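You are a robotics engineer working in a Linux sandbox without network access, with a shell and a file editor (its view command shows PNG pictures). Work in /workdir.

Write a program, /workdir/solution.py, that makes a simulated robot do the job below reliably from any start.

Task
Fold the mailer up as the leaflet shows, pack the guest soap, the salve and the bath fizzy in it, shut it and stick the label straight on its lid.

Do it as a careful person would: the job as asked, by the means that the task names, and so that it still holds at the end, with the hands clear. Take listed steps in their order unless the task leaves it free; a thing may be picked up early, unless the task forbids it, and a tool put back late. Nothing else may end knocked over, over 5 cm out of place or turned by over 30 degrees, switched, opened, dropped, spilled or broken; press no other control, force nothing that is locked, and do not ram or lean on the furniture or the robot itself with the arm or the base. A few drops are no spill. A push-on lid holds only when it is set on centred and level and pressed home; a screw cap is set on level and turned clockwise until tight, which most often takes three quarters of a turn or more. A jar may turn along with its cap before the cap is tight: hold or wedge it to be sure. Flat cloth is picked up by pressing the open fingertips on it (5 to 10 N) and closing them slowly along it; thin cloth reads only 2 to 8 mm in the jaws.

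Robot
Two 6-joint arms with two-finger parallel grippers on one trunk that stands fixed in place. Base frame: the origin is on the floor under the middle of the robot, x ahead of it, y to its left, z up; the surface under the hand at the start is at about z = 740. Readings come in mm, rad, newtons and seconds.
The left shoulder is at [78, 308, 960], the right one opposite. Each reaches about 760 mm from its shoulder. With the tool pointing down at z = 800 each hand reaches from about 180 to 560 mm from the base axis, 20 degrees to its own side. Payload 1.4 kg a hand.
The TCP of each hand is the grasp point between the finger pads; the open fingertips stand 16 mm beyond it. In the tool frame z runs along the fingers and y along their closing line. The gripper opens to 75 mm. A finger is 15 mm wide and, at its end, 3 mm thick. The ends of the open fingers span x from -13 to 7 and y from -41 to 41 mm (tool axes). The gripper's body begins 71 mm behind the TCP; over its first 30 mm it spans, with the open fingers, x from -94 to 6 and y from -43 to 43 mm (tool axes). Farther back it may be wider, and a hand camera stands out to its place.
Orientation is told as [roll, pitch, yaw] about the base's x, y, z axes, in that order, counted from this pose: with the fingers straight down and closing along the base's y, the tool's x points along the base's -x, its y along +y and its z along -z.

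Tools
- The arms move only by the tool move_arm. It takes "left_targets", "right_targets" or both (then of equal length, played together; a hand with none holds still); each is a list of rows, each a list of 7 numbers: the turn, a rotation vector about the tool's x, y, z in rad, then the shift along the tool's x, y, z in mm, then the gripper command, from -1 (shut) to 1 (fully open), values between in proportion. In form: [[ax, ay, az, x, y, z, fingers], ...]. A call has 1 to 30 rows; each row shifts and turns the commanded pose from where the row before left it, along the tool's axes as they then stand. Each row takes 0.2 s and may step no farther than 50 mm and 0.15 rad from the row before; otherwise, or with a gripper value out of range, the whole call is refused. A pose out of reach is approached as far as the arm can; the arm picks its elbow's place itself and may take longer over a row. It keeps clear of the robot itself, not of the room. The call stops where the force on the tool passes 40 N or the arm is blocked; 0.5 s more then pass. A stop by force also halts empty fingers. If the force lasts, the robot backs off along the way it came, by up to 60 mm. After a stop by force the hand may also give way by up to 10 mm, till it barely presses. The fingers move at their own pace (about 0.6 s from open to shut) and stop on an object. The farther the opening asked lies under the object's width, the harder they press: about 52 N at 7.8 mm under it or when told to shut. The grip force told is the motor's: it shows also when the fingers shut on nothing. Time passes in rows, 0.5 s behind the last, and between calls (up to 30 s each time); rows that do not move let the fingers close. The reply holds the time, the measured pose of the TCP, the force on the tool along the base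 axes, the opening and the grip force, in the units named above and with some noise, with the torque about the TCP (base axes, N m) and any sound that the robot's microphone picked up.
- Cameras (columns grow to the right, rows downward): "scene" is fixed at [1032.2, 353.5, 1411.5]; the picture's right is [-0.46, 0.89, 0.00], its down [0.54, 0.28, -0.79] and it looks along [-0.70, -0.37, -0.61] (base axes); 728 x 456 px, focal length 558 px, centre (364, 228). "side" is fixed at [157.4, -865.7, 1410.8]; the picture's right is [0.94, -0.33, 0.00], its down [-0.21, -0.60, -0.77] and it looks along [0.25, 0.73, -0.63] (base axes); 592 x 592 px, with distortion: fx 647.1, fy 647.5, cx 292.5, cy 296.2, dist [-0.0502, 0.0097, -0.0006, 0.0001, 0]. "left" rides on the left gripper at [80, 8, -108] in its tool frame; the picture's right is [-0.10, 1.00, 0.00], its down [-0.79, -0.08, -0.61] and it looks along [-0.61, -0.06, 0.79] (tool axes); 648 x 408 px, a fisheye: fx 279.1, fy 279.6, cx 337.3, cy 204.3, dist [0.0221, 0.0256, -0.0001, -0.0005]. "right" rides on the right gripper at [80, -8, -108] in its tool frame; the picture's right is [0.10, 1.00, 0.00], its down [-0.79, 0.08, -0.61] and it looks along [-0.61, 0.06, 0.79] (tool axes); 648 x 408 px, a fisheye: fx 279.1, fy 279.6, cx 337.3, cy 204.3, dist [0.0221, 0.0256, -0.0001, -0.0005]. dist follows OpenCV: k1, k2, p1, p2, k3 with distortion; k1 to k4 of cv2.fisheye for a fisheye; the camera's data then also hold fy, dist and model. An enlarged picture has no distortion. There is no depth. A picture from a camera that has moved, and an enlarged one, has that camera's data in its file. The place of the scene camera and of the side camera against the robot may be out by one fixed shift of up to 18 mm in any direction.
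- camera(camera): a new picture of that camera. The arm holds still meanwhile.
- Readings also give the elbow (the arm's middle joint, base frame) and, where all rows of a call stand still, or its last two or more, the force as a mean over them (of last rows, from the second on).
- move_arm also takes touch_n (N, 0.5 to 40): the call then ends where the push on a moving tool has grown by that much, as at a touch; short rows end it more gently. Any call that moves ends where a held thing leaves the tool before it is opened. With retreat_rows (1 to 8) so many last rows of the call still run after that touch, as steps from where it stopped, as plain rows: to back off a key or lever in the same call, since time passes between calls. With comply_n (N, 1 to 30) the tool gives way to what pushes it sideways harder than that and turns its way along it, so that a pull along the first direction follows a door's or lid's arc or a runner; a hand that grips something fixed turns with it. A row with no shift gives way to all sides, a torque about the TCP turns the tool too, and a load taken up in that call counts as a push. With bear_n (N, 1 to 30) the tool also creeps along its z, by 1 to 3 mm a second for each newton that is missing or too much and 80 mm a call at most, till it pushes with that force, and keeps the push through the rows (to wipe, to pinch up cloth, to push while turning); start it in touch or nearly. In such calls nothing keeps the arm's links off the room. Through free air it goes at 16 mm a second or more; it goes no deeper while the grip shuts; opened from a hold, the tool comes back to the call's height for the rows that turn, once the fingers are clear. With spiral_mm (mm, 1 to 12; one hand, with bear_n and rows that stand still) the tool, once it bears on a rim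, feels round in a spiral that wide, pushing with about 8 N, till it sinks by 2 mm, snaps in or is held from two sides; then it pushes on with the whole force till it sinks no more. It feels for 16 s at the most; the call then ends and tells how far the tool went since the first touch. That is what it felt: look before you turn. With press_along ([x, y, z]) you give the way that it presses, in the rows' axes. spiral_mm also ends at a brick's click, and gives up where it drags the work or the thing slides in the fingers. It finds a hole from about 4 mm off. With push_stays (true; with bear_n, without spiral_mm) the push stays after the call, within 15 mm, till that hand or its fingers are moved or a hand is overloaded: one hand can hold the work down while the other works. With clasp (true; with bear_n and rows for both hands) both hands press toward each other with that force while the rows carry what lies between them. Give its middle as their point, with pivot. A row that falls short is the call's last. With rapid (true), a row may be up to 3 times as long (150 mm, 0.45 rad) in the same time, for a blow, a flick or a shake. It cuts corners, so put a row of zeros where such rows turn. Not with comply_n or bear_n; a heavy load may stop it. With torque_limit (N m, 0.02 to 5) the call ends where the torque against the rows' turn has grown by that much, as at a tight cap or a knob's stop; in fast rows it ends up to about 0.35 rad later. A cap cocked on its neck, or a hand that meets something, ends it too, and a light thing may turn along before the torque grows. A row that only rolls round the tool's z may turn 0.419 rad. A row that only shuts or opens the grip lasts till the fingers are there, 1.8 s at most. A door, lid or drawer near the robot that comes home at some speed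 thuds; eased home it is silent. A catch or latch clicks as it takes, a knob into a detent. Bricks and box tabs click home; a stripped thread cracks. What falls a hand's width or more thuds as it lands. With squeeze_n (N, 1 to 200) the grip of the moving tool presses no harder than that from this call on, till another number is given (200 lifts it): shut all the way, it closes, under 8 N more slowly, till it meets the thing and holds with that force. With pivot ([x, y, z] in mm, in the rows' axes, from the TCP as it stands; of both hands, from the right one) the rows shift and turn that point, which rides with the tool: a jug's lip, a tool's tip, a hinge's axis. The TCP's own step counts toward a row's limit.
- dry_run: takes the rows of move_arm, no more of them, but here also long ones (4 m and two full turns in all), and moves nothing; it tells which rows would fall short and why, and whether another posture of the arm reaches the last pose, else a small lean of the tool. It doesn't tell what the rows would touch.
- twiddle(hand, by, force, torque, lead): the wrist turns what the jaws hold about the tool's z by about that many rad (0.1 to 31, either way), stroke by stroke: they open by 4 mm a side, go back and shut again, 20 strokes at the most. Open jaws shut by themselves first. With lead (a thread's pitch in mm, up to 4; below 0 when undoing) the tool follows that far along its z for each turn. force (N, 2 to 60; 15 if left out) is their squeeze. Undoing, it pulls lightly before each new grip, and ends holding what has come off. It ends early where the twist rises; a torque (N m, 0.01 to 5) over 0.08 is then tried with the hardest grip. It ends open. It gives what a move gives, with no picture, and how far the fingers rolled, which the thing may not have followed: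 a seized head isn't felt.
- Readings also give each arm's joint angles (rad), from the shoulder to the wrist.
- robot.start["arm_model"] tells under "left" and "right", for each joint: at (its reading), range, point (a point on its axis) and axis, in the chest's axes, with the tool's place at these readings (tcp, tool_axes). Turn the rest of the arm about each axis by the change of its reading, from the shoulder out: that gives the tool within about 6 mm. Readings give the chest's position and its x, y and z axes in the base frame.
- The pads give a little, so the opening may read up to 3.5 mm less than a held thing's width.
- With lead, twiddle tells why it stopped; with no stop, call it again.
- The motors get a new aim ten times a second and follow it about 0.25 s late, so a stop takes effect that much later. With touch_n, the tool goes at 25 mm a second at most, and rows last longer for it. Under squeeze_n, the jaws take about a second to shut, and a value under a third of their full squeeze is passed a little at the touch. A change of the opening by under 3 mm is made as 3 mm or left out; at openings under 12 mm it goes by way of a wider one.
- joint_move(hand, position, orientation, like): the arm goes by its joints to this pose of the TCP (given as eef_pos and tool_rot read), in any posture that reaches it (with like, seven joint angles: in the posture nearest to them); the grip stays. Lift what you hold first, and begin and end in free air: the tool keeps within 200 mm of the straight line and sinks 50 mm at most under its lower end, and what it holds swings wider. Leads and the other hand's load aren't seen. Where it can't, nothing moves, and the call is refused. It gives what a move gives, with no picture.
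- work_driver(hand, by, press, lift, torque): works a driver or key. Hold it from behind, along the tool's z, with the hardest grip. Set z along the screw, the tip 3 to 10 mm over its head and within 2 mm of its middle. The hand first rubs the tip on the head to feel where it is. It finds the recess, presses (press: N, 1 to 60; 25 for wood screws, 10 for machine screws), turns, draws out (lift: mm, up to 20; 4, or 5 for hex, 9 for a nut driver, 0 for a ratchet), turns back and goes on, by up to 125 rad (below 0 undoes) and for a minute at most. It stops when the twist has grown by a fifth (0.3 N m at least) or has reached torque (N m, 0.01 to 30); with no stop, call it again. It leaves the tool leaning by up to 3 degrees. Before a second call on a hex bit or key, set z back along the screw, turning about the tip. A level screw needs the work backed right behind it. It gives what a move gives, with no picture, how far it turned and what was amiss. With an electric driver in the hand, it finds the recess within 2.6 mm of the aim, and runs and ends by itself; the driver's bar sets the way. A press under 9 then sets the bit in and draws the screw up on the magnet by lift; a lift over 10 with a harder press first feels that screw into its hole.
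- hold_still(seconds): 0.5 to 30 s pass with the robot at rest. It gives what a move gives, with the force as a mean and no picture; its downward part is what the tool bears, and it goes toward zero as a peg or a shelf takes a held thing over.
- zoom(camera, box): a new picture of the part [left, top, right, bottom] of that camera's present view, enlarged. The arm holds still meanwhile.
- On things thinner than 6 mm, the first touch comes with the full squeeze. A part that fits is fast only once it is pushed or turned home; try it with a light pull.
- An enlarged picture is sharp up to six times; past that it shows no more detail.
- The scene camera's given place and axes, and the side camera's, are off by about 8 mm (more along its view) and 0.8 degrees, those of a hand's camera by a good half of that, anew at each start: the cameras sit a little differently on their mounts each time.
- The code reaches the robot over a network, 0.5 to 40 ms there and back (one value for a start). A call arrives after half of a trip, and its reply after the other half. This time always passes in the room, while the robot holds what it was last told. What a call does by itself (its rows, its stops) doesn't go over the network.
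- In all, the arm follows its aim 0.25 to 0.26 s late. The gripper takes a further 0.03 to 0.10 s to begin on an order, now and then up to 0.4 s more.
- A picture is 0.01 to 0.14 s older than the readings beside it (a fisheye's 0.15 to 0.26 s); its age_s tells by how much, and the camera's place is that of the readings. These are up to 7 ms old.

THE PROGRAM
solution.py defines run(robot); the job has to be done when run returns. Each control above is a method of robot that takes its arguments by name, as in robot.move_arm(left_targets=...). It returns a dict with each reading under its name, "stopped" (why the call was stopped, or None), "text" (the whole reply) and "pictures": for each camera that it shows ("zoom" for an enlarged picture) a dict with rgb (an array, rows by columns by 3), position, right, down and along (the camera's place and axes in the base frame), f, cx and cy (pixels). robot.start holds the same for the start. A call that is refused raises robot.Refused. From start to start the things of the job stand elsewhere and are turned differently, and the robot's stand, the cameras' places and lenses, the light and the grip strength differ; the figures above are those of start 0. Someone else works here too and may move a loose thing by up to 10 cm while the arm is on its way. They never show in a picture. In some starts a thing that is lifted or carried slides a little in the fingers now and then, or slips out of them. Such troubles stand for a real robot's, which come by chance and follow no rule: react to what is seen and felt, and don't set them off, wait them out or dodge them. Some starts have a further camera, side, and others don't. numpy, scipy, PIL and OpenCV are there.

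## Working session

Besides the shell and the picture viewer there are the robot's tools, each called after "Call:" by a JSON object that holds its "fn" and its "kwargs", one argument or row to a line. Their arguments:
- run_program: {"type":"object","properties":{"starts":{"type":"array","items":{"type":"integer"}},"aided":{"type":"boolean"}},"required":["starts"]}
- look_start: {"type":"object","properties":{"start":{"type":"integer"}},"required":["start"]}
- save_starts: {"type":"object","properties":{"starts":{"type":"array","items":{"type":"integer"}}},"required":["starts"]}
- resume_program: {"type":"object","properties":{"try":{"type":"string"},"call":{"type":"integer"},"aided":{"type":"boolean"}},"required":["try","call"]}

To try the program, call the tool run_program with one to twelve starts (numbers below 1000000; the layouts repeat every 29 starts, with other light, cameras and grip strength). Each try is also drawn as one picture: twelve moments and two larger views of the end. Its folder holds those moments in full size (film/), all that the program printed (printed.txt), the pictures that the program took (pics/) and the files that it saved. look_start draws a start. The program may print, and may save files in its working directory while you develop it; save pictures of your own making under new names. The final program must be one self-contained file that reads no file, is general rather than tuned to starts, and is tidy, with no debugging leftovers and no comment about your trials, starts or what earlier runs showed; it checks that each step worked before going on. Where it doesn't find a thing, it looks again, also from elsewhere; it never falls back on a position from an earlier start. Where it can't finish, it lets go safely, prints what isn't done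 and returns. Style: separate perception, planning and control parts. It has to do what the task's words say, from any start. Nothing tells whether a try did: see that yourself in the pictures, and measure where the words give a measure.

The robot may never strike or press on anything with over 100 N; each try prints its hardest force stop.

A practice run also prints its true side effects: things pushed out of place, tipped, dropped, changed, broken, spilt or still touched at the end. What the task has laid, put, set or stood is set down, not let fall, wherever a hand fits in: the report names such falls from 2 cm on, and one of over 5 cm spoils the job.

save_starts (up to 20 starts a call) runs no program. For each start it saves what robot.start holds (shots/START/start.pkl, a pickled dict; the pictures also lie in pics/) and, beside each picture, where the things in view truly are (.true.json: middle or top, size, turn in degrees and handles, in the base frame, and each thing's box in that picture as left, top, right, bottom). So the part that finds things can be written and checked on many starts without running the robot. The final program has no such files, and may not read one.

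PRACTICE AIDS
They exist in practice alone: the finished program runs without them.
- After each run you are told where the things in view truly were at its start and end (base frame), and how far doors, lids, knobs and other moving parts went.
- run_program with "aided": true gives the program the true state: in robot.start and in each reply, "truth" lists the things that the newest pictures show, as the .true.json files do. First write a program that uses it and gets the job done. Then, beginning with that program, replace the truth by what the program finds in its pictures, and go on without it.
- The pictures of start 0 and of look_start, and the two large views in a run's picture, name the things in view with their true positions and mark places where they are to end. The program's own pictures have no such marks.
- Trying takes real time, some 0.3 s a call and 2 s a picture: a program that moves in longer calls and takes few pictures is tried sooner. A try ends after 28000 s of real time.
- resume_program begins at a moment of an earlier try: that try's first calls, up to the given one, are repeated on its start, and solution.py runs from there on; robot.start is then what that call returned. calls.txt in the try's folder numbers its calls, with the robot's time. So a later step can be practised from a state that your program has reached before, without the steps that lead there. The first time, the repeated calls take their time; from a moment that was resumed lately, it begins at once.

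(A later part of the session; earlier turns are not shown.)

```bash
cd /workdir && cat src/45_folds.py; cat exp/dev.py exp/all.py
```

```text
# The strokes below are laid out in the box frame for the right hand; `for_hand` mirrors them.

class Waypoint:
    """Where a hand is to be, how far open, and with what force (N) it is to push there.

    With `finger`, the position is that of the inner face of the finger that lies in that direction.
    """

    def __init__(self, position, heading, lean=(0, 0), opening=0.0, force=(0, 0, 0), finger=None):
        self.pose = grip(position, heading, lean)
        if finger is not None:
            self.pose = self.pose @ pose((0, -np.sign(self.pose[:3, 1] @ finger) * opening / 2, 0))
        self.opening = opening
        self.force = np.array(force, float)

    def but(self, shift=(0, 0, 0), back=0.0, **changes):
        """A copy that is shifted, drawn back along the fingers, or otherwise changed."""
        result = copy.copy(self)
        vars(result).update(changes)
        result.pose = pose(shift) @ result.pose @ pose((0, 0, -back))
        return result

    def against(self, direction, newtons=0.0):
        """A copy whose fingertips' foremost corner in that direction, not their middle, is there."""
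        reach = np.abs(np.asarray(direction) @ self.pose[:3, :2]) @ (TIP_WIDTH / 2, TIP_THICKNESS)
        return self.but(-reach * np.asarray(direction), force=newtons * np.asarray(direction))


def for_hand(hand, stroke):
    if hand == "right":
        return stroke
    flip = np.diag([-1.0, 1.0, 1.0, 1.0])
    return [step.but(pose=flip @ step.pose @ MIRROR, force=flip[:3, :3] @ step.force) for step in stroke]


def placed(frame, stroke):
    return [step.but(pose=frame @ step.pose) for step in stroke]


def pushing_panel(name, spot, angles, heading, lean, newtons=0.0):
    """Shut fingertips on the outer face of a panel, at a spot given as in the flat blank."""
    frame = panel_frames(angles)[name]
    return Waypoint(apply(frame, (*spot, 0)), heading, lean).against(frame[:3, 2], newtons)


def pin_down(spot, heading, lean, against=(0, 0)):
    """A fingertip comes down on the flat card and keeps it from sliding."""
    touch = Waypoint((*spot, CARD), heading, lean).against(DOWN)
    stroke = [touch.but((0, 0, 70)), touch.but((0, 0, 6)), touch.but(force=15 * DOWN)]
    return stroke + any(against) * [touch.but(force=20 * DOWN + 6 * np.array([*against, 0]))]


def plan_pin(room, hand, box, spots, obstacles, against=(0, 0)):
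    """The most upright pin, on the earliest of these spots, that leaves the arm enough room."""
    def merit(choice):
        rank, heading, *lean = choice
        above, low = (box @ step.pose for step in for_hand(hand, pin_down(spots[rank], heading, lean)[:2]))
        angles = joint_angles(hand, low)
        space = min(room.margin(hand, above), room.margin(hand, low), gap_between(arm_balls(hand, angles), obstacles),
                    gap_between(arm_balls(hand, angles, 0.0, 30), obstacles) + 8)
        return min(space, 22) - 0.1 * np.hypot(*lean) - 0.01 * abs(heading) - 2 * rank

    rank, heading, *lean = max(itertools.product(range(len(spots)), range(-90, 31, 15), range(0, 49, 8),
                                                        range(-32, 9, 8)), key=merit)
    return pin_down(spots[rank], heading, lean, against)


def drag(hand, motion, spot, heading, *lean):
    """A fingertip presses on the mailer and takes part in this motion of it over the table."""
    touch = Waypoint(spot, heading, lean).against(DOWN)
    way = place_of(motion) * (SIDE[hand], 1, SIDE[hand]) * DRAG_EXCESS
    poses = [moved(np.eye(4), *share * way) @ touch.pose for share in np.linspace(0, 1, 5)]
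    pull = 12 * (DOWN + 0.5 * unit(poses[-1][:3, 3] - poses[0][:3, 3]))
    end = touch.but(pose=poses[-1])
    return ([touch.but((0, 0, 70)), touch.but((0, 0, 6)), touch.but(force=12 * DOWN)]
            + [touch.but(pose=p, force=pull) for p in poses] + [end.but((0, 0, 6)), end.but((0, 0, 80))])


def plan_drag(room, box, goal):
    """For each hand, its stroke in a drag by both; the farther apart they press, the better the blank turns."""
    def options(hand, spot):
        for heading, *lean in itertools.product(range(-120, 1, 30), (-12, 0, 12, 25), (-25, -10, 8, 24)):
            stroke = drag(hand, inverse(box) @ goal, (*spot, CARD), heading, *lean)
            tips = [box @ step.pose for step in for_hand(hand, stroke[:2] + stroke[-2:])]
            space = min(25, *(room.margin(hand, tip, 0.0) for tip in tips))
            yield (space - np.hypot(*lean) / 10 + spot[0] / 12, stroke,
                   [room.in_the_way(hand, tip, 0.0) for tip in tips[1:3]])

    def best(hand):
        return [option for spot in ((195, 0), (140, 0), (120, 85), (72, 20), (72, 170))
                for option in sorted(options(hand, spot), key=lambda option: -option[0])[:8]]

    left, right = max(itertools.product(*map(best, HANDS)),
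                      key=lambda pair: pair[0][0] + pair[1][0] + min(20, *map(gap_between, pair[0][2], pair[1][2])))
    return {"left": left[1], "right": right[1]}


def bracing_flap(angle, thrust=THRUST, press=0.0):
    """One finger presses against the flap's cut edge, so that friction takes the flap along."""
    along = cosd(angle) * RIGHTWARD - sind(angle) * DOWN
    return Waypoint((87, 172, 0.5) + 48 * along, -90, (11, 0), FORK, press * DOWN - thrust * along, finger=RIGHTWARD)


def brace_flap():
    """The fingertip, firmly on the table, slides up to the flat flap."""
    beside = bracing_flap(0, 0).but((4, 0, 0))
    return [beside.but((0, 0, 60)), beside.but((0, 0, 5)), *3 * [beside.but(force=13 * DOWN)],
            *(bracing_flap(0, thrust, 13) for thrust in (3, 6, 9, THRUST))]


def lift_flap():
    """The strokes that bend the braced flap up, and that let it back."""
    return ([bracing_flap(0, THRUST, press) for press in range(12, 0, -1)] + [*map(bracing_flap, range(0, 46, 9))],
            [bracing_flap(34), bracing_flap(22), bracing_flap(18, 4), bracing_flap(18, -2)])


def scoop_flap():
    """One finger goes in under the bent-up flap."""
    def fork(x, z, lean):
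        return Waypoint((x, 175, z), -90, (lean, 0), FORK, finger=RIGHTWARD)

    return [fork(146, 20, 25), fork(143, 3, 35), fork(124, 3, 38), fork(112, 11, 40), fork(103, 16, 40)]


def holding_flap(wall, flap, slant, opening=0.0, newtons=0.0):
    """Fingers round a lid flap; at no slant they come from the side, at 90 degrees from the tuck."""
    spot = np.array([107, 175, CARD / 2])
    frames = panel_frames({"back": wall, "right flap": flap})
    flat = Waypoint(spot, -90, (90, 0), opening, newtons * frames["back"][:3, 2])
    return flat.but(pose=frames["right flap"] @ turn_about(spot, (0, 0, 1), slant) @ flat.pose)


def swing_lid(start, end, opening=0.0, effort=1 / 36):
    """The hand on the flap goes from one (wall, flap, slant) to another."""
    return [holding_flap(*hold, opening, effort * hold[0]) for hold in np.linspace(start, end, 8)]


def best_hold(room, hand, box, holds):
    """The first of these holds on the flap that leaves the arm enough room, or else most; and that room."""
    return max(((min(16, room.margin(hand, box @ for_hand(hand, [holding_flap(*hold)])[0].pose)), hold)
                for hold in holds), key=lambda option: option[0])


def plan_heave(room, hand, box, goal):
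    """The holds with which a hand takes the flat lid, bends it up, lets it rest and, at `goal`, leans it back."""
    def option(wall, slant):
        rest = sprung_back(wall)
        spaces, holds = zip(*(best_hold(room, hand, frame, [(angle, flap, slant) for flap in flaps])
                              for frame, angle, flaps in ((box, 0, (50, 57, 65)), (box, wall, (24, 32, 40)),
                                                          (goal, rest, (25, 33)), (goal, rest - 25, (45, 52, 60)),
                                                          (box, wall / 2, (42,)))))
        return min(spaces) + wall / 3 - abs(slant) / 100, holds[:4]

    return max(itertools.starmap(option, itertools.product(range(78, 95, 4), range(-2, 31, 2))))[1]


def plan_second_heave(room, hand, box):
    """The holds with which a hand takes the half-raised lid, bends it over, flattens the flap and lets it rest."""
    for least, wall, last, slant, flap in itertools.product((10, 0), range(116, 90, -4), range(76, 89, 4),
                                                            range(22, 51, 4), (24, 32, 40)):
        start, bent, slack = (56, flap, slant), (wall, -7, slant), (last, 0, slant)
        stroke = for_hand(hand, leave_flap(slack) + swing_lid(bent, slack) + swing_lid(start, bent))
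        if all(room.margin(hand, box @ step.pose) > least for step in stroke):
            return start, bent, slack
    raise Failure("the back wall can't be bent over here")


def leave_flap(hold):
    return [holding_flap(*hold, 50).but(back=back) for back in (0, 45)]


def catch_front_wall():
    """One finger presses the raised wall down to a known height, the other goes in under its edge."""
    def fork(y, z, opening, lean=25):
        return Waypoint((66, y, z), 0, (10, -lean), opening, finger=FORWARD)

    return [fork(-124, 85, 65), fork(-126, 17, 48), fork(-100, 12, 44), fork(-96, 17, 24), fork(-82, 32, 8),
            fork(-74, 38, 0)]


def holding_front(angle, radius=36.0, opening=0.0, x=60.0, slant=34.0):
    """Fingers that pinch the front wall from above, their tips `radius` from its crease."""
    spot = np.array([x, -56.5 - radius, CARD / 2])
    flat = Waypoint(spot, 0, (0, -90), opening)
    return flat.but(pose=panel_frames({"front": angle})["front"] @ turn_about(spot, (0, 0, 1), slant) @ flat.pose)


def anchor_front_wall(angle):
    """The half-raised wall is held down on the table, by a hand that leans away from the lid."""
    return holding_front(angle, 42, 0, 66, 14).but(force=4 * DOWN)


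def pushing_front_ear(wall, ear):
    heading, *lean = (np.interp(ear, (-25, 142), ends) for ends in ((-45, 0), (30, 16), (-5, 0)))
    return pushing_panel("right front ear", (133, -84), {"front": wall, "right front ear": ear}, heading, lean,
                         max(ear, 0) / 75)


def pushing_back_ear(wall, ear, name="right back ear", spot=(134, 89)):
    heading, *lean = (np.interp(ear, (-25, 50, 142), values) for values in
                      ((-95, -78, -10 - 1.3 * wall), (38, 38, 46), (30 - 0.4 * wall, -30, -30)))
    return pushing_panel(name, spot, {"back": wall, name: ear}, heading, lean, max(ear, 0) / 75)


def pushing_flap(wall, flap):
    step = pushing_back_ear(wall, flap, "right flap", (124, 178))
    return step.but(force=3.5 * step.force)


def fold_ear(name, wall, degrees):
    """The stroke that pushes a wall's ear or the lid's flap round, and the one that leaves it."""
    push = functools.partial({"front": pushing_front_ear, "back": pushing_back_ear, "lid": pushing_flap}[name], wall)
    approach = [(25, -15, 60)] if name == "front" else [(45, 0, 60), (25, 0, 5)]
    slack = sprung_back(degrees) - 25
    clear = push(slack).but((0, 0, 25), back=30)
    return ([*map(push(-25).but, approach), *map(push, np.linspace(-25, degrees, 9))],
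            [*map(push, np.linspace(degrees, slack, 4)), clear, clear.but((30, 0, 50))])


def bridging_ears(wall, newtons=0.0):
    """The rear finger's slanting edge lies on the back ear's; with the wall up the other lies on the front ear's."""
    spot = apply(panel_frames({"back": wall, "right back ear": 90})["right back ear"], (138, 101, CARD / 2))
    step = Waypoint(spot - (0, 4, 0), -180, (47, 0), 24, newtons * DOWN, finger=-FORWARD)
    return step.but(pose=step.pose @ pose((22, 0, 15)))


def stand_back_wall(wall):
    """The fingers follow the back ear down and forward, till they bear on both ears."""
    return [bridging_ears(wall).but((20, 0, 40)), bridging_ears(wall).but((0, 0, 5))] + [
        bridging_ears(angle, newtons) for angle, newtons in np.linspace((wall, 4), (87, 9), 5)] + [bridging_ears(87, 16)]


def holding_ears(opening=0.0):
    """Fingers that pinch the ends of both ears."""
    return Waypoint((95, 4, 6), -90, (0, -28), opening)


def take_ears():
    return [holding_ears(56).but(back=60), holding_ears(56), holding_ears(8), holding_ears()]


def inner_wall(outer, bend):
    return panel_frames({"right outer": outer, "right top": bend / 2, "right inner": bend / 2})["right inner"]


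def holding_wing(outer, bend, opening=0.0):
    """Fingers that pinch the wing's free end."""
    flat = Waypoint((200, 0, CARD / 2), -90, (90, 0), opening)
    slant = turn_about(flat.pose[:3, 3], DOWN, outer / 3.5)
    return flat.but(pose=inner_wall(outer, bend) @ slant @ flat.pose, force=-RIGHTWARD * outer / 30)


def scoop_wing():
    """One finger goes in under the wing's bent-up end."""
    def fork(x, z, lean):
        return Waypoint((x, 0, z), -90, (lean, 0), FORK, finger=RIGHTWARD)

    return [fork(230, 60, 28), fork(230, 12, 28), fork(204, 9, 34), fork(197, 16, 38),
            holding_wing(12, 42, 14), holding_wing(12, 42)]


def raise_wing():
    return [holding_wing(outer, bend) for outer, bend in np.linspace((12, 42), (92, 8), 7)]


def leave_wing():
    slack = holding_wing(56, 18).but(force=np.zeros(3))
    return [holding_wing(74, 14), slack, slack.but(opening=20), slack.but(back=32, opening=20)]


def roll_wing():
    """The inner finger pushes the wing up and over, till it stands between the fingers like a roof."""
    def lead(outer, bend, lean, opening, reach=35):
        return Waypoint(apply(inner_wall(outer, bend), (163 + reach, -22, 0)), -90, (lean, -21), opening,
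                        finger=-RIGHTWARD)

    return [lead(35, 15, 20, 0, 74), lead(35, 15, 25, 0), lead(53, 22, 25, 30), lead(72, 45, 25, 55),
            lead(82, 70, 28, 58), lead(82, 100, 28, 58), lead(84, 108, 26, 48),
            lead(89, 120, 18, 40, 36), lead(90, 140, 5, 33, 39)]


def roll_wing_again():
    """The outer finger stands up a wing that has sprung open, and the roll goes on from there."""
    rest = roll_wing()[5:]
    return [rest[0].but((42, 0, 60)), rest[0].but((42, 0, 6)), *rest]


def squeeze_wing():
    """The fingers close the roof into a double wall without dragging its tabs on the floor."""
    return [Waypoint((x, -22, z), -90, (lean, -21), opening, finger=-RIGHTWARD)
            for x, z, lean, opening in ((74, 20, -2, 29), (80, 22, -1, 22), (86, 24, 1, 15), (90, 24, 2, DOUBLE_WALL))]


def holding_side(newtons=0.0):
    """Fingers that pinch a double wall and push it down."""
    return Waypoint((94.5, -22, 22), -90, (0, -21), 0.0, newtons * DOWN)


def take_side():
    around = holding_side().but(opening=30)
    return [around.but((0, 0, 70)), around, holding_side()]


def pressing_side(newtons):
    """Shut fingertips come down on top of a double wall."""
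    touch = Waypoint((93, -10, 61), -50, (1, -7))
    return [touch.but((0, 0, 35)), touch.but((0, 0, 5)), touch.but(force=newtons * DOWN)]


def holding_tuck(lid, tuck, slant, radius=12.0, opening=0.0):
    """Fingers that pinch the tuck, their tips `radius` from its crease: below zero they clamp the lid, too."""
    spot = np.array([32, 223 + radius, CARD / 2])
    flat = Waypoint(spot, 0, (0, 90), opening)
    frame = panel_frames({"back": 89, "lid": lid, "tuck": tuck})["tuck"]
    return flat.but(pose=frame @ turn_about(spot, DOWN, slant) @ flat.pose)


def clamp_tuck():
    around = holding_tuck(0, 0, 22, -12, 40)
    return [around.but(back=75), around, around.but(opening=0.0), around.but(opening=0.0, force=5 * DOWN)]


def straddling_tuck(lid, tuck, opening, lean):
    """The front finger is on the tuck, the other one behind the lid."""
    frame = panel_frames({"back": 89, "lid": lid, "tuck": tuck})["tuck"]
    return Waypoint(apply(frame, (36, 265, 0)), 0, (15, lean), opening, finger=FORWARD)


def with_lid(angle, stroke):
    """A stroke that is laid out for the upright lid, for one that is lowered by this angle."""
    return placed(turn_about((0, 56.5, 59.3), RIGHTWARD, angle), stroke)


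def square_flap(angle):
    """Fingers pinch a folded flap from the front, below the tuck's way, and so set it to this angle."""
    around = holding_flap(89, angle, 15, 30).but((0, -8, -22))
    return [around.but(back=55), around, around.but(opening=0.0)]


def roll_tuck():
    """The front finger pushes the half-bent tuck round, till tuck and lid stand between the fingers like a roof."""
    steps = [straddling_tuck(*step) for step in ((0, 44, 50, -28), (2, 70, 60, -24), (3, 100, 60, -18),
                                                 (3, 125, 55, -10), (3, 150, 35, -7))]
    return [steps[0].but((0, 8, 12), back=15), *steps]


def pressing_lid(lid, radius, opening=0.0, lean=0.0, newtons=0.0):
    """The rear finger is on the lid, `radius` from its hinge."""
    spot = apply(panel_frames({"back": 89, "lid": lid})["lid"], (30, 114.3 + radius, 0))
    return Waypoint(spot, 0, (12, lean), opening, newtons * DOWN, finger=-FORWARD)


def lower_lid():
    """The lid is swung down by that roof, and the tuck let go only once it is inside the front wall."""
    swing = [with_lid(angle, roll_tuck())[-1].but(force=3 * DOWN) for angle in (12, 28, 42)]
    return swing + [pressing_lid(*step) for step in (
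        (62, 72, 32, -48, 3), (78, 72, 32, -46, 5), (79, 74, 33, -30, 5), (79, 76, 38, -14, 5), (80, 78, 48, 0, 5),
        (91, 80, 48, 0, 6), (91, 80, 48, 0, 22))]




import pickle, base64, zlib, io, sys, time, traceback
np.set_printoptions(suppress=True, linewidth=170, precision=1)
SHORT={'front wall':'front','back wall':'back','lid':'lid'}
def tname(n):
    n=n.replace('mailer ','')
    return SHORT.get(n,n.replace('wall top','top').replace(' wall','').replace('lid wing','flap').replace('lid ','').replace('tuck flap','tuck'))
def abbr(n): return ''.join(w[0] for w in n.split()) if ' ' in n else n
def say(*a):
    with open('log.txt','a') as f: f.write(" ".join(str(x) for x in a).replace("np.float64","")+'\n')
def fmt(v,d=0): return ','.join(f'{x:.{d}f}' for x in v)
class Counter:
    def __init__(s,robot,n=0): s._r=robot; s.n=n; s.start=robot.start; s.Refused=robot.Refused; s.truth=robot.start.get('truth',[])
    def __getattr__(s,k):
        f=getattr(s._r,k)
        def g(**kw):
            if s.n>1300: raise RuntimeError('too many calls')
            try: r=f(**kw)
            except s.Refused as e: say('   !! refused',k,e); raise
            s.n+=1
            if 'truth' in r: s.truth=r['truth']
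            extra=[l for l in r['text'].split('\n') if not l.startswith(('left_','right_','clock','chest','left joints','right joints','taken','stops so far','hardest press')) and 'times;' not in l]
            if extra and k in('move_arm','hold_still','joint_move'): say('   !![%d]'%s.n,' | '.join(extra)[:200])
            return r
        return g
def tangles(job): return {tname(t['name']):t['now'] for t in job.rig.robot.truth if 'now' in t}
def tbox(job):
    for t in job.rig.robot.truth:
        if t['name']=='mailer': return np.array([*t['centre'],t['yaw'],t['tilt']])
def where():
    f=sys._getframe(2); out=[]
    while f and len(out)<2:
        if f.f_code.co_name in Job.__dict__ or f.f_code.co_name in('carry','pinned','let_go'): out.append(f.f_code.co_name)
        f=f.f_back
    return out[0] if out else ''
def status(job,tag,hands=HANDS):
    r=job.rig; b=tbox(job); G=job.__dict__.get('gauge'); A=tangles(job); old=job.__dict__.setdefault('told',{})
    ch={k:v for k,v in A.items() if abs(v-old.get(k,0))>1.5}; old.update(ch)
    say(f'#{r.robot.n} t{r.readings["clock"]:.0f} {tag}',*[f"{h[0].upper()}({fmt(apply(inverse(job.box),r.tip(h)[:3,3]))}) F({fmt(r.force(h)@job.box[:3,:3])}) g{r.gap(h)}" for h in hands],'|',' '.join(f'{abbr(k)}={v:.0f}' for k,v in ch.items()),
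        '' if b is None or G is None else f'| off {fmt(place_of(inverse(job.box)@G@on_table(b[0],b[1],b[3])))} z{b[2]-741:.0f} tilt{b[4]:.0f}')
NP=[0]
def peek(job,tag,at=(0,20,60),rad=190,cams=None):
    ims=[]
    for c in cams or job.rig.fixed:
        v=_look(job.rig,c,None if c in HANDS else apply(job.box,np.array(at)+rad*np.r_[np.eye(3),-np.eye(3)]*[1,1,.6]))
        ims.append(cv2.resize(v.rgb,(int(v.size[0]*400/v.size[1]),400),interpolation=cv2.INTER_AREA))
    NP[0]+=1; cv2.imwrite(f'p{NP[0]:02d}_{tag}.png',np.clip(np.hstack(ims)[:,:,::-1],0,255).astype(np.uint8))
class Pk(pickle.Pickler):
    def persistent_id(s,o): return o.__name__ if isinstance(o,type) and globals().get(o.__name__) is o else None
class Up(pickle.Unpickler):
    def persistent_load(s,n): return globals()[n]
def checkpoint(job,name):
    job.rig.wait(); r=job.rig; rb=r.robot; r.robot=None
    for v in r.lenses.values(): v.rgb=None; v.__dict__.pop('colours',None)
    f=io.BytesIO(); Pk(f).dump(job); r.robot=rb
    pickle.dump(dict(n=rb.n,blob=f.getvalue(),name=name),open(f'ck_{name}.pkl','wb')); say('=====',name,'call',rb.n)
JOB=[None]
def begin(robot):
    if not STATE: job,name=Job(Counter(robot)),'survey'
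    else:
        st=pickle.loads(zlib.decompress(base64.b64decode(STATE))); name=st['name']
        job=Up(io.BytesIO(st['blob'])).load(); job.rig.robot=Counter(robot,st['n'])
    JOB[0]=job; job.next=name; return job
def est(job,h):
    rig=job.rig; q=joint_angles(h,rig.read(h)); t,P,D=arm_chain(q); tau=(joint_angles(h,rig.command[h])-q)*JOINT_STIFFNESS
    W=1/(np.radians([.2,.25,.2,.35,.25,.4])*JOINT_STIFFNESS)
    return ((np.linalg.lstsq(np.cross(D,t[:3,3]-P)/1000*W[:,None],tau*W,rcond=None)[0]*(1,SIDE[h],1))@job.box[:3,:3]).round()
_look=Rig.look; OBS=[0,None]
def look(rig,c,points=None):
    v=_look(rig,c,points); job=JOB[0]; d=dict(v.__dict__); d['rgb']=None
    d.update(cam=c,tag=where(),obs=OBS[1],n=rig.robot.n,gain=rig.gains[c],truth=rig.robot.truth,tips={h:(rig.tip(h),rig.gap(h)) for h in HANDS},box=job.box,angles=dict(job.angles),gauge=job.__dict__.get('gauge'))
    d['rgb']=cv2.imencode('.jpg',np.clip(np.round(v.rgb/rig.gains[c]),0,255).astype(np.uint8),[cv2.IMWRITE_JPEG_QUALITY,96,cv2.IMWRITE_JPEG_SAMPLING_FACTOR,cv2.IMWRITE_JPEG_SAMPLING_FACTOR_444])[1]
    with open('views.pkl','ab') as f: pickle.dump(d,f)
    v.truth=rig.robot.truth; return v
Rig.look=look
_go=Worker.go_both
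def go_both(job,strokes,speed=50,**o):
    r=_go(job,strokes,speed,**o); status(job,where(),list(strokes)); return r
Worker.go_both=go_both
_wait=Rig.wait
def wait(rig,seconds=0.5):
    _wait(rig,seconds)
    if seconds>2: status(JOB[0],'held')
Rig.wait=wait
def true_state(job,views):
    T={t['name']:t for v in views for t in v.truth}; m=T.get('mailer')
    if m is None: return None,{}
    P={tname(n):t for n,t in T.items() if 'now' in t}; A={n:t['now'] for n,t in P.items()}|{'pitch':m['tilt']}; B=on_table(*m['centre'][:2],m['yaw'])
    for w in('front','back'):
        ears=[n for n in P if n.endswith(w+' ear') or w=='back' and 'flap' in n]
        if w not in P and ears:
            def err(a):
                fr=panel_frames(job.angles|A|{w:a}); return sum(np.linalg.norm(apply(B@fr[n],[*(PANELS[n].outline.min(0)+PANELS[n].outline.max(0))/2,1.5])-P[n]['centre'])**2 for n in ears)
            A[w]=float(min(np.arange(0,140),key=err))
    return job.gauge@B,A
_observe=Worker.observe; _views=Worker.mailer_views; SEEN=[None]
def mailer_views(job,*a): SEEN[0]=_views(job,*a); return SEEN[0]
Worker.mailer_views=mailer_views
def observe(job,hand=None,*names):
    OBS[1]=(job.rig.robot.n,hand,names); was=job.box; t=time.process_time(); tip=job.rig.tip(hand or 'left')
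    _observe(job,hand,*names)
    OBS[1]=None; B,A=true_state(job,SEEN[0].values()) if 'gauge' in job.__dict__ else (None,{})
    e=np.zeros(3) if B is None else place_of(inverse(B)@job.box); dt=(job.rig.tip(hand or 'left')-tip)[:3,3]@job.box[:3,:3]
    say(f'#{job.rig.robot.n}   observe',where(),hand,fmt(place_of(job.box)),'moved',fmt(place_of(inverse(was)@job.box)),' '.join(f'{abbr(n)}={job.angles.get(n,0):.0f}'+(f'({A[n]:.0f})' if n in A else '') for n in names),
        'ERR '+fmt(e,1) if abs(e).max()>2.2 else '','trim '+fmt(dt) if abs(dt).max()>2.5 else '',f'{time.process_time()-t:.1f}s')
Worker.observe=observe
def spy(name,show):
    f=globals()[name]
    def g(*a,**k):
        t=time.process_time(); r=f(*a,**k); say('   ',name,show(r,*a),f'{time.process_time()-t:.1f}s'); return r
    globals()[name]=g
spy('plan_place',lambda r,room,box,stage,*l:f'{stage} {fmt(place_of(box))} ({room_for(room,stage,box).min():.0f}) -> {fmt(place_of(r))} ({room_for(room,stage,r).min():.0f})')
spy('plan_heave',lambda r,*a:[fmt(x) for x in r]); spy('plan_second_heave',lambda r,*a:r); spy('plan_label',lambda r,*a:r); spy('calibrate',lambda r,m,s,*a:(len(s),fmt(place_of(r))))
spy('find_goods',lambda r,*a:{k:fmt(place_of(v)) for k,v in r.items()}); spy('find_label',lambda r,*a:{k:fmt(place_of(v)) for k,v in r.items()}); spy('find_leaflet',lambda r,*a:fmt(place_of(r)))
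_held=Worker.held_up
def held_up(job,hand): r=_held(job,hand); say('    held_up',round(r,1)); return r
Worker.held_up=held_up
_fit=fit_thing
def fit_thing(views,name,guess,*a):
    r=_fit(views,name,guess,*a)
    if sys._getframe(1).f_code.co_name in Job.__dict__: say('    fit',name,None if r is None else fmt([*place_of(inverse(guess)@r),(inverse(guess)@r)[2,3]],1))
    return r
def steps(job,until=None):
    names=[s.__name__ for p in STEPS.values() for s in p]
    try:
        for n in names[names.index(job.next):]:
            if n!=job.next: checkpoint(job,n)
            if n==until: break
            getattr(job,n)()
            if n=='survey' and tbox(job) is not None: b=tbox(job); job.gauge=job.box@inverse(on_table(b[0],b[1],b[3]))
        else: checkpoint(job,'end')
        say('FINISHED')
    except Failure as e: say('FAILED',n,e); status(job,'at'); peek(job,'fail',cams=list(job.rig.lenses))
    except Exception: say('FAILED',n,traceback.format_exc())
def close(job,tag,cam,at,rad=15):
    v=_look(job.rig,cam,np.array(at)+rad*np.r_[np.eye(3),-np.eye(3)]); NP[0]+=1; cv2.imwrite(f'p{NP[0]:02d}_{tag}.png',np.clip(v.rgb[:,:,::-1],0,255).astype(np.uint8))
def run(robot): steps(begin(robot))
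```

```bash
cd /workdir && cat exp/e53.py; ls tries | tail -12; cat tmp/rep.py 2>/dev/null || cat rep.py; cat s.sh lg.sh
```

```text
_move=Rig.move
def move(rig,paths,*a,**k):
    _move(rig,paths,*a,**k); job=JOB[0]; f=sys._getframe(1)
    if f.f_code.co_name=='pick':
        name=f.f_locals['name']; rig.wait()
        if 'squeeze_n' in k:
            for c in rig.fixed: close(job,name[:4]+c,c,rig.tip('left')[:3,3]+(0,0,15),40)
        _look(rig,'left'); T={t['name']:t for t in rig.robot.truth}
        say(name,'tip',fmt(rig.tip('left')[:3,3],1),'aim',fmt(rig.aim('left')[:3,3],1),'gap',rig.gap('left'),rig.readings['left_grip_force'],'true',name in T and (fmt(apply(job.gauge,T[name]['centre']),1),T[name].get('tilt')),'J3',np.degrees(joint_angles('left',rig.read('left'))[2]).round(),'x',fmt(rig.tip('left')[:3,0],1))
Rig.move=move
def run(robot):
    job=begin(robot)
    job.pack_good('guest soap',*BERTHS[0])
    say(job.pick('salve',reachable_pitches(job.room,'left',job.box,*BERTHS[1])))
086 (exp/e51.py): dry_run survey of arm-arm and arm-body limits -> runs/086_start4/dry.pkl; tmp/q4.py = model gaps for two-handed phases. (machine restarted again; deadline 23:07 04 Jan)
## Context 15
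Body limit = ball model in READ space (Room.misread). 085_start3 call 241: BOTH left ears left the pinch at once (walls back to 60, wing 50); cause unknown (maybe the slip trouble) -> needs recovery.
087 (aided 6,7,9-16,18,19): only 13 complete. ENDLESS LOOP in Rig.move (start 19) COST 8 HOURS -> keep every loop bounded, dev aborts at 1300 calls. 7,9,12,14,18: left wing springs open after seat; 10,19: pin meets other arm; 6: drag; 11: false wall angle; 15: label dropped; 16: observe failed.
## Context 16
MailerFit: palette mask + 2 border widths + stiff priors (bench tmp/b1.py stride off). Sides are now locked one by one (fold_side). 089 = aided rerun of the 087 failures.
def rep(f,*pairs):
    s=open(f).read()
    for a,b in zip(pairs[::2],pairs[1::2]):
        assert a in s,(f,a); s=s.replace(a,b)
    open(f,'w').write(s)
def cut(f,a,b,new):
    s=open(f).read(); i=s.index(a); j=s.index(b,i+1) if b else len(s); open(f,'w').write(s[:i]+new+s[j:])
#!/bin/bash
# s.sh [n lines] [run]: summary of the newest run's starts
cd /workdir; R=${2:-$(ls runs | tail -1 | cut -d_ -f1)}; date +%H:%M
for D in runs/${R}_*; do echo "--- $D"; grep -a '!!' $D/log.txt | grep -av 'heard: click\|left the tool' | cut -c1-170 | head -5; tail -${1:-4} $D/log.txt | cut -c1-200; done
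#!/bin/bash
# lg.sh run start [from] [to]
A=1; [ -n "$3" ] && A="/= $3/"
sed -n "$A,/= ${4:-zzz}/p" /workdir/runs/$1_start$2/log.txt | grep -av 'pinned\|moved -\?[01],-\?[01],-\?0   ' | sed 's/-0\b\([^.]\)/0\1/g; s/| off -\?[01],-\?[01],0 z[01] tilt0//; s/ z[01] tilt0//; s/ 0\.[0-9]s$//; s/|  |/|/; s/ t[0-9]\+ / /; s/the commanded pose is now.*//; s/|\s*$//' | cut -c1-150ls: cannot access 'tries': No such file or directory
```

```bash
cd /workdir
cat runs/090_start19/log.txt | cut -c1-200; cat tmp/t3.py tmp/t4.py tmp/t5.py; cat vw.py
```

```text
    fit guest soap 8.0,0.0,-2.0,0.0
guest soap tip 472.6,228.2,754.1 aim 473.5,227.3,752.9 gap 69.8 0.1 true ('470.7,237.1,757.0', 0) J3 116.0 x -0.4,0.8,-0.5
guest soap tip 473.1,227.7,753.3 aim 473.5,227.3,752.9 gap 48.0 12.2 true ('469.7,237.1,757.0', 0) J3 116.0 x -0.4,0.8,-0.5
guest soap tip 472.4,226.9,836.1 aim 473.5,227.3,837.9 gap 48.0 12.9 true ('468.7,237.1,839.0', 0) J3 109.0 x -0.4,0.8,-0.5
#339   observe set_down left 362,-51,-94 moved 2,-1,0    0.6s
#340 t496 set_down L(0,4,13) F(-1,1,3) g48.0 | back=89 | off 0,0,-0 z0 tilt0
#342 t500 set_down L(1,6,94) F(1,-0,-3) g57.7 |  | off 0,0,-0 z0 tilt0
    fit salve 0.0,10.0,0.0,0.0
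salve tip 548.1,244.9,754.9 aim 548.0,244.9,753.0 gap 69.4 0.2 true ('547.7,234.0,756.0', 0) J3 71.0 x 0.3,1.0,0.0
salve tip 548.4,244.7,753.6 aim 548.0,244.9,753.0 gap 46.8 7.9 true ('546.7,234.1,756.0', 0) J3 71.0 x 0.3,1.0,0.0
   !![355] stopped in row 8 (left hand): the held thing left the tool; the commanded pose is now the measured one
salve tip 549.0,244.6,837.3 aim 549.0,244.6,837.4 gap 18.7 0.1 true ('537.7,235.2,756.0', 0) J3 61.0 x 0.3,1.0,0.0
None
from vw import *
lib.LOOKS['label2']=(*LOOKS['label'][:2],(8,8,8,8))
ims=[]
for d in sys.argv[1:]:
  for v in load('runs/'+d,'peel_label')[:1]:
    T={t['name']:t for t in v.truth}; c=apply(v.gauge,T['label']['centre']); g=on_table(*c[:2],T['label']['yaw'])@pose((0,0,75))
    v.rgb=(v.rgb*v.gain).astype(np.float32); im=np.clip(v.rgb,0,255).astype(np.uint8).copy(); out=[]
    for name,col in(('label',(0,255,0)),('label2',(0,0,255))):
        s=fit_thing([v],name,g); out.append(None if s is None else np.r_[place_of(inverse(g)@s),(inverse(g)@s)[2,3]])
    for s,col in((g,(255,0,0)),(s,(0,0,255))): cv2.polylines(im,[np.round(v.pixels(apply(s,LABEL[0]))).astype(np.int32)],True,col)
    print(d,c.round(),*out); ims.append(im[:330,120:560])
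montage(ims,4,400)
from vw import *
ims=[]
for d in sys.argv[1:]:
  V=[v for v in load('runs/'+d,'fetch_label') if not v.obs and v.cam!='right'][:3]
  hold=eval(re.findall(r'plan_label (.*\)) ',open(f'runs/{d}/log.txt').read())[-3])[2]
  for v in V: v.rgb=(v.rgb*v.gain).astype(np.float32)
  T={t['name']:t for v in V for t in v.truth}['label']; g=v.tips['right'][0]@hanging_label(hold); s=fit_thing(V,'held label',g)
  print(d,hold,'true',apply(inverse(g),apply(v.gauge,T['centre'])),T['yaw']-place_of(g)[2],'fit',None if s is None else np.r_[place_of(inverse(g)@s),(inverse(g)@s)[2,3]])
  for v in V:
    im=np.clip(v.rgb,0,255).astype(np.uint8).copy()
    for f,col in((g,(255,0,0)),(s,(0,0,255))):
        if f is not None: cv2.polylines(im,[np.round(v.pixels(apply(f,LABEL[0]))).astype(np.int32)],True,col,2)
    ims.append(im)
montage(ims[:3],3,450)
from vw import *
job=ck('runs/089_start12/ck_stick_label.pkl'); V=load('runs/089_start12','fetch_label'); v=V[0]
for x in V[:5]: print(x.n,x.cam,[(t['centre'],t['yaw'],t['tilt']) for t in x.truth if t['name']=='label'])
job.box=v.box; job.label=on_table(422,-358,-58)@pose((0,0,75)); job.room.set_feeder(job.label); hold=(36,30,180)
a=job.label@take_label((24,30,180))[-1].pose; b=job.box@placed(LABEL_SPOT,lay_label(hold))[0].pose
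for t in [a]+job.room.route('right',a,b,0,job.obstacles('right')):
    P=apply(inverse(job.box)@t@hanging_label(hold),LABEL[0]); print(apply(inverse(job.box),t[:3,3]).round(),P.mean(0).round(),P[:,2].min().round())
import sys; sys.path.insert(0,'/workdir')
from lib import *
import lib,pickle,glob,time
np.set_printoptions(suppress=True, linewidth=170, precision=1)
def load(d,want=''):
    out=[]
    with open(d+'/views.pkl','rb') as f:
        while True:
            try: x=pickle.load(f)
            except EOFError: return out
            if want in x['tag']:
                v=View.__new__(View); v.__dict__.update(x); v.rgb=cv2.imdecode(x['rgb'],1).astype(np.float32); out.append(v)
def montage(ims,cols,w=480,name='/workdir/tmp/m.png'):
    ims=[cv2.resize(np.clip(i,0,255).astype(np.uint8),(w,int(i.shape[0]*w/i.shape[1])),interpolation=cv2.INTER_AREA) for i in ims]; h=max(i.shape[0] for i in ims)
    ims=[np.pad(i,((0,h-i.shape[0]),(0,0),(0,0))) for i in ims]; ims+=[ims[0]*0]*(-len(ims)%cols)
    cv2.imwrite(name,np.vstack([np.hstack(ims[i:i+cols]) for i in range(0,len(ims),cols)])[:,:,::-1])
def tr(V,name):
    for v in V:
        for t in v.truth:
            if t['name']==name: return np.array([*t['centre'][:2],t['yaw']])
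import io
class Up(pickle.Unpickler):
    def persistent_load(s,n): return getattr(lib,n)
def ck(path): return Up(io.BytesIO(pickle.load(open(path,'rb'))['blob'])).load()
L=pickle.load(open('/workdir/tmp/layouts.pkl','rb'))
def start_views(s):
    V={c:View(p) for c,p in pickle.load(open(f'/workdir/shots/{s}/start.pkl','rb'))['pictures'].items()}
    for v in V.values(): v.rgb=v.rgb*white_balance(v)
    return V
def true_room(s):
    l=L[s]; r=Room(); G={n:on_table(*p[:2],y)@pose((0,0,5)) for n,(p,y) in l['goods'].items()}
    r.furnish(l['label']@pose((0,0,75)),G,l['leaflet']); r.table_edge=apply(l['box'],mailer_points({}))[:,0].min()-10; r.goods=G; return r
SHORT={'front wall':'front','back wall':'back','lid':'lid'}
def tname(n):
    n=n.replace('mailer ','')
    return SHORT.get(n,n.replace('wall top','top').replace(' wall','').replace('lid wing','flap').replace('lid ','').replace('tuck flap','tuck'))
def abbr(n): return ''.join(w[0] for w in n.split()) if ' ' in n else n
def observations(d):
    """lazy list of observations: dict(n,hand,names,tag,raw views)"""
    out={}
    with open(d+'/views.pkl','rb') as f:
        while True:
            try: x=pickle.load(f)
            except EOFError: break
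            if x['obs']: out.setdefault(x['obs'][0],[]).append(x)
    return out
def decode(xs):
    V={}
    for x in xs:
        v=View.__new__(View); v.__dict__.update(x); v.rgb=(cv2.imdecode(x['rgb'],1)*x['gain']).astype(np.float32); V[x['cam']]=v
    return V
def true_state(V):
    v0=list(V.values())[0]
    T={t['name']:t for v in V.values() for t in v.truth}; m=T.get('mailer')
    P={tname(n):t for n,t in T.items() if 'now' in t}; A={n:t['now'] for n,t in P.items()}|{'pitch':m['tilt']}; B=on_table(*m['centre'][:2],m['yaw'])
    for w in('front','back'):
        ears=[n for n in P if n.endswith(w+' ear') or w=='back' and 'flap' in n]
        if w not in P and ears:
            def err(a):
                fr=panel_frames(v0.angles|A|{w:a}); return sum(np.linalg.norm(apply(B@fr[n],[*(PANELS[n].outline.min(0)+PANELS[n].outline.max(0))/2,1.5])-P[n]['centre'])**2 for n in ears)
            A[w]=float(min(np.arange(0,140),key=err))
    return v0.gauge@B,A
def wire(v,box,angles,col=(255,0,0),im=None):
    im=np.clip(v.rgb,0,255).astype(np.uint8).copy() if im is None else im; fr=panel_frames(angles)
    for n,p in PANELS.items(): cv2.polylines(im,[np.round(16*v.pixels(apply(box@fr[n],rim(p.outline,1.5)))).astype(np.int32)],True,col,1,cv2.LINE_AA,4)
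    return im
def why(room,hand,tip,opening=None):
    a=joint_angles(hand,tip); e=2*np.degrees(np.r_[a-JOINT_LOW,JOINT_HIGH-a]); C={f'J{e.argmin()%6+1}{"-+"[e.argmin()//6]}':e.min(),'reach':10+spare_reach(a)}
    B=arm_balls(hand,a); d=B[:,2]-TABLE_Z-B[:,3]; C[f'table{d.argmin()}']=d.min()
    for n,(f,m,h) in room.blocks.items():
        d=box_distance((B[:,:3]-f[:3,3])@f[:3,:3],m,h)-B[:,3]; C[f'{n[:4]}{d.argmin()}']=d.min()
    k=min(C,key=C.get); return f'{C[k]:.0f}{k}'
```

```bash
cd /workdir && cat > tmp/e.py <<'E'
from rep import *
# 1 V-press
rep('src/45_folds.py',
'''def bridging_ears(wall, newtons=0.0):
    """The rear finger's slanting edge lies on the back ear's; with the wall up the other lies on the front ear's."""
    spot = apply(panel_frames({"back": wall, "right back ear": 90})["right back ear"], (138, 101, CARD / 2))
''','''def bridging_ears(wall, newtons=0.0, more=0.0):
    """The rear finger's slanting edge lies on the back ear's; with the wall up the other lies on the front ear's.

    By bearing higher up on the ear's edge, the finger stands the wall up by `more` degrees.
    """
    ear = panel_frames({"back": wall + more, "right back ear": 90})["right back ear"]
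    spot = apply(ear, (136 - more, 102.1 + 0.55 * more, CARD / 2))
''')
cut('src/45_folds.py','def stand_back_wall(wall):','def holding_ears','''def stand_back_wall(wall, more=0.0):
    """The fingers follow the back ear down and forward, till they bear on both ears."""
    touch = bridging_ears(wall - more, 0, more)
    return [touch.but((20, 0, 40)), touch.but((0, 0, 5))] + [
        bridging_ears(*step, more) for step in (*np.linspace((wall - more, 4), (89, 9), 5), (89, 16))]


''')
cut('src/60_job.py','    def fold_right_ears(self):','    def fold_left_ears','''    def press_ears(self):
        """The right hand bears down on both right ears, and so holds both walls up."""
        self.line_up("right", stand_back_wall(52)[0], "back")
        slack, more = self.angles["back"], 0.0
        for attempt in attempts("the back wall doesn't stand up straight", 4):
            stroke = stand_back_wall(slack, more)
            self.go("right", stroke[:2])
            self.go("right", stroke[2:], 30)
            self.angles["back"] = 88
            self.observe(None, "back")
            if abs(88 - self.angles["back"]) < 3 + attempt:
                break
            more += np.clip(88 - self.angles["back"], -4, 4)
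            self.go("right", stroke[:0:-1])

    def fold_right_ears(self):
        self.take_front_wall()
        self.fold_ears("right", OVERFOLD)
        self.press_ears()
        self.leave_front_wall()

''')
# 2 pick
cut('src/60_job.py','    def pick(self, name, pitches):','    def pack(self):','''    def feel_floor(self, tip, floor):
        """The open left hand sinks till it bears on a floor; returns by how much it was higher than thought."""
        rig = self.rig
        rig.move({"left": [(pose((0, 0, up)) @ tip, 70) for up in (35, 4)]}, 60)
        for depth in range(0, 29, 4):
            before = rig.tip("left")[2, 3]
            rig.move({"left": [(pose((0, 0, -depth)) @ tip, 70)] * 2})
            if depth and before - rig.tip("left")[2, 3] < 1.8:
                break
        return np.clip(floor - 1 - finger_edges(rig.tip("left"), 70)[:, 2].min(), -5, 18)

    def pick(self, name, pitches):
        """Take a good from where it lies; returns the pitch with which to set it down, or None."""
        rig, expected = self.rig, self.goods[name]
        tip, pitch = plan_pick(self.room, "left", name, self.goods, pitches, self.obstacles("left"))
        hold = inverse(expected) @ tip
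        self.travel({"left": pose((0, 0, 55)) @ tip}, 70)
        view = self.look("left")
        seen = fit_thing([view], name, expected)
        if seen is None or separation(seen, expected)[0] > 20:
            return None
        error = (0, 0, self.feel_floor(seen @ hold, expected[2, 3]))
        rig.models["left"].correct(rig.read("left"), error)
        view.pose = pose(error) @ view.pose
        surer = fit_thing([view], name, seen)
        tip = (seen if surer is None else surer) @ hold
        rig.move({"left": [(tip, 70)] * 3}, 60)
        rig.move({"left": [(tip, 0.0)]}, squeeze_n=10)
        rig.move({"left": [(pose((0, 0, up)) @ tip, 0.0) for up in (0, 0, 85)]}, 80)
        return pitch if self.holds("left", GOOD_WIDTH, 5) else None

    def set_down(self, x, pitch):
        """Carry the held good to its berth; returns whether it got there."""
        low = setting_down(x, pitch)
        self.travel({"left": self.path("left", [low.but((0, 0, 80))])[0][0]}, speed=120)
        self.observe("left")
        if not self.holds("left", GOOD_WIDTH, 5):
            return False
        self.go("left", [low.but((0, 0, up)) for up in (70, 0)])
        arrived = self.holds("left", GOOD_WIDTH, 5)
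        self.go("left", [low.but((0, 0, up), opening=58) for up in (0, 0, 0, 85)], 70)
        return arrived

    def pack_good(self, name, x, pitches):
        for _ in attempts(f"the {name} isn't packed", 5):
            pitch = self.pick(name, reachable_pitches(self.room, "left", self.box, x, pitches))
            with self.room.loaded("left", [(0, 0, -4, 30)]):
                if pitch is not None and self.set_down(x, pitch):
                    break
            self.goods = self.search("left", functools.partial(find_goods, region=self.room.open_table), self.goods)
            self.room.set_goods(self.goods)
        del self.goods[name]
        self.room.set_goods({name: self.box @ pose((x, 6, 0))})

''')
rep('src/10_mailer.py','LABEL_HEIGHT, TRAY_FLOOR = 75.0, 5.0','GOOD_WIDTH, LABEL_HEIGHT, TRAY_FLOOR = 47.0, 75.0, 5.0')
E
./py tmp/e.py; grep -n "find_goods\|find_label" -r tmp/*.py exp/dev.py | cut -c1-140; grep -ah "moved" runs/08[579]_*/log.txt | awk '{for(i=1;i<=NF;i++) if($i=="moved"){split($(i+1),a,","); if(a[1]*a[1]+a[2]*a[2]>400) print}}' | cut -c1-130 | head -30
```

```text
tmp/c3.py:17:        t=time.time(); g=find_goods([v for v in W if v.cam=='left']); l=find_label([v for v in W if v.cam=='right'])
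tmp/e.py:95:            self.goods = self.search("left", functools.partial(find_goods, region=self.room.open_table), self.goods)
tmp/lib_old.py:625:def find_goods(views):
tmp/lib_old.py:641:def find_label(views):
tmp/lib_old.py:1758:        self.goods = self.search("left", find_goods, GOODS)
tmp/lib_old.py:1759:        self.label = self.search("right", find_label, ["label"])["label"]
tmp/lib_old.py:1961:            self.goods = self.search("left", find_goods, self.goods)
tmp/lib_old.py:2024:        self.label = self.search("right", find_label, ["label"])["label"]
exp/dev.py:115:spy('find_goods',lambda r,*a:{k:fmt(place_of(v)) for k,v in r.items()}); spy('find_label',lambda r,*a:{k:fmt(place_of(v)) for
#112   observe place_blank None 367,-67,-95 moved -3,-50,-19    4.3s
#107   observe place_blank None 286,-65,-82 moved -3,22,-21    1.0s
#109   observe place_blank None 254,-159,-104 moved -50,21,7    4.5s
#127   observe place_blank None 287,-142,-97 moved -25,27,7    4.5s
#109   observe place_blank None 331,-144,-73 moved -45,-34,-14    4.8s
#127   observe place_blank None 278,-120,-84 moved -38,-43,-12    5.0s
#112   observe place_blank None 373,-65,-99 moved 26,-39,3    4.8s
#107   observe place_blank None 299,-74,-99 moved 2,-27,19    0.9s
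#107   observe place_blank None 245,-89,-85 moved 17,22,15    0.9s
#119   observe place_blank None 267,-89,-80 moved -20,11,-18    1.0s
#107   observe place_blank None 290,-67,-83 moved 1,25,-21    1.0s
#112   observe place_blank None 288,-97,-85 moved -18,33,-5    4.0s
#112   observe place_blank None 335,-37,-90 moved 29,-51,-6    5.0s
#112   observe place_blank None 381,-84,-90 moved -3,-48,10    4.3s
#130   observe place_blank None 353,-60,-89 moved -23,-29,1    3.7s
#109   observe place_blank None 286,-147,-73 moved -43,22,-17    4.1s
#127   observe place_blank None 286,-109,-84 moved -36,12,-12    3.5s
#112   observe place_blank None 378,-32,-92 moved 20,-54,-7    4.5s
#125   observe place_blank None 359,-42,-91 moved 10,-19,2    0.8s
#109   observe place_blank None 441,-75,-113 moved 17,-52,10    4.0s
#127   observe place_blank None 389,-66,-103 moved 11,-52,10    4.0s
#140   observe place_blank None 361,-61,-94 moved 2,-28,9    0.7s
#108   observe place_blank None 268,-43,-85 moved 10,-19,29    0.9s
#107   observe place_blank None 241,-88,-86 moved 18,19,15    0.8s
#118   observe place_blank None 374,-66,-99 moved 23,-45,-4    4.8s
#107   observe place_blank None 287,-70,-97 moved -16,24,10    0.8s
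#112   observe place_blank None 318,-21,-86 moved 10,-65,-2    3.5s
#112   observe place_blank None 372,-92,-96 moved 4,-54,4    3.8s
#130   observe place_blank None 335,-66,-90 moved -22,-39,6    3.6s
#109   observe place_blank None 443,-76,-113 moved 16,-49,9    3.5s
```

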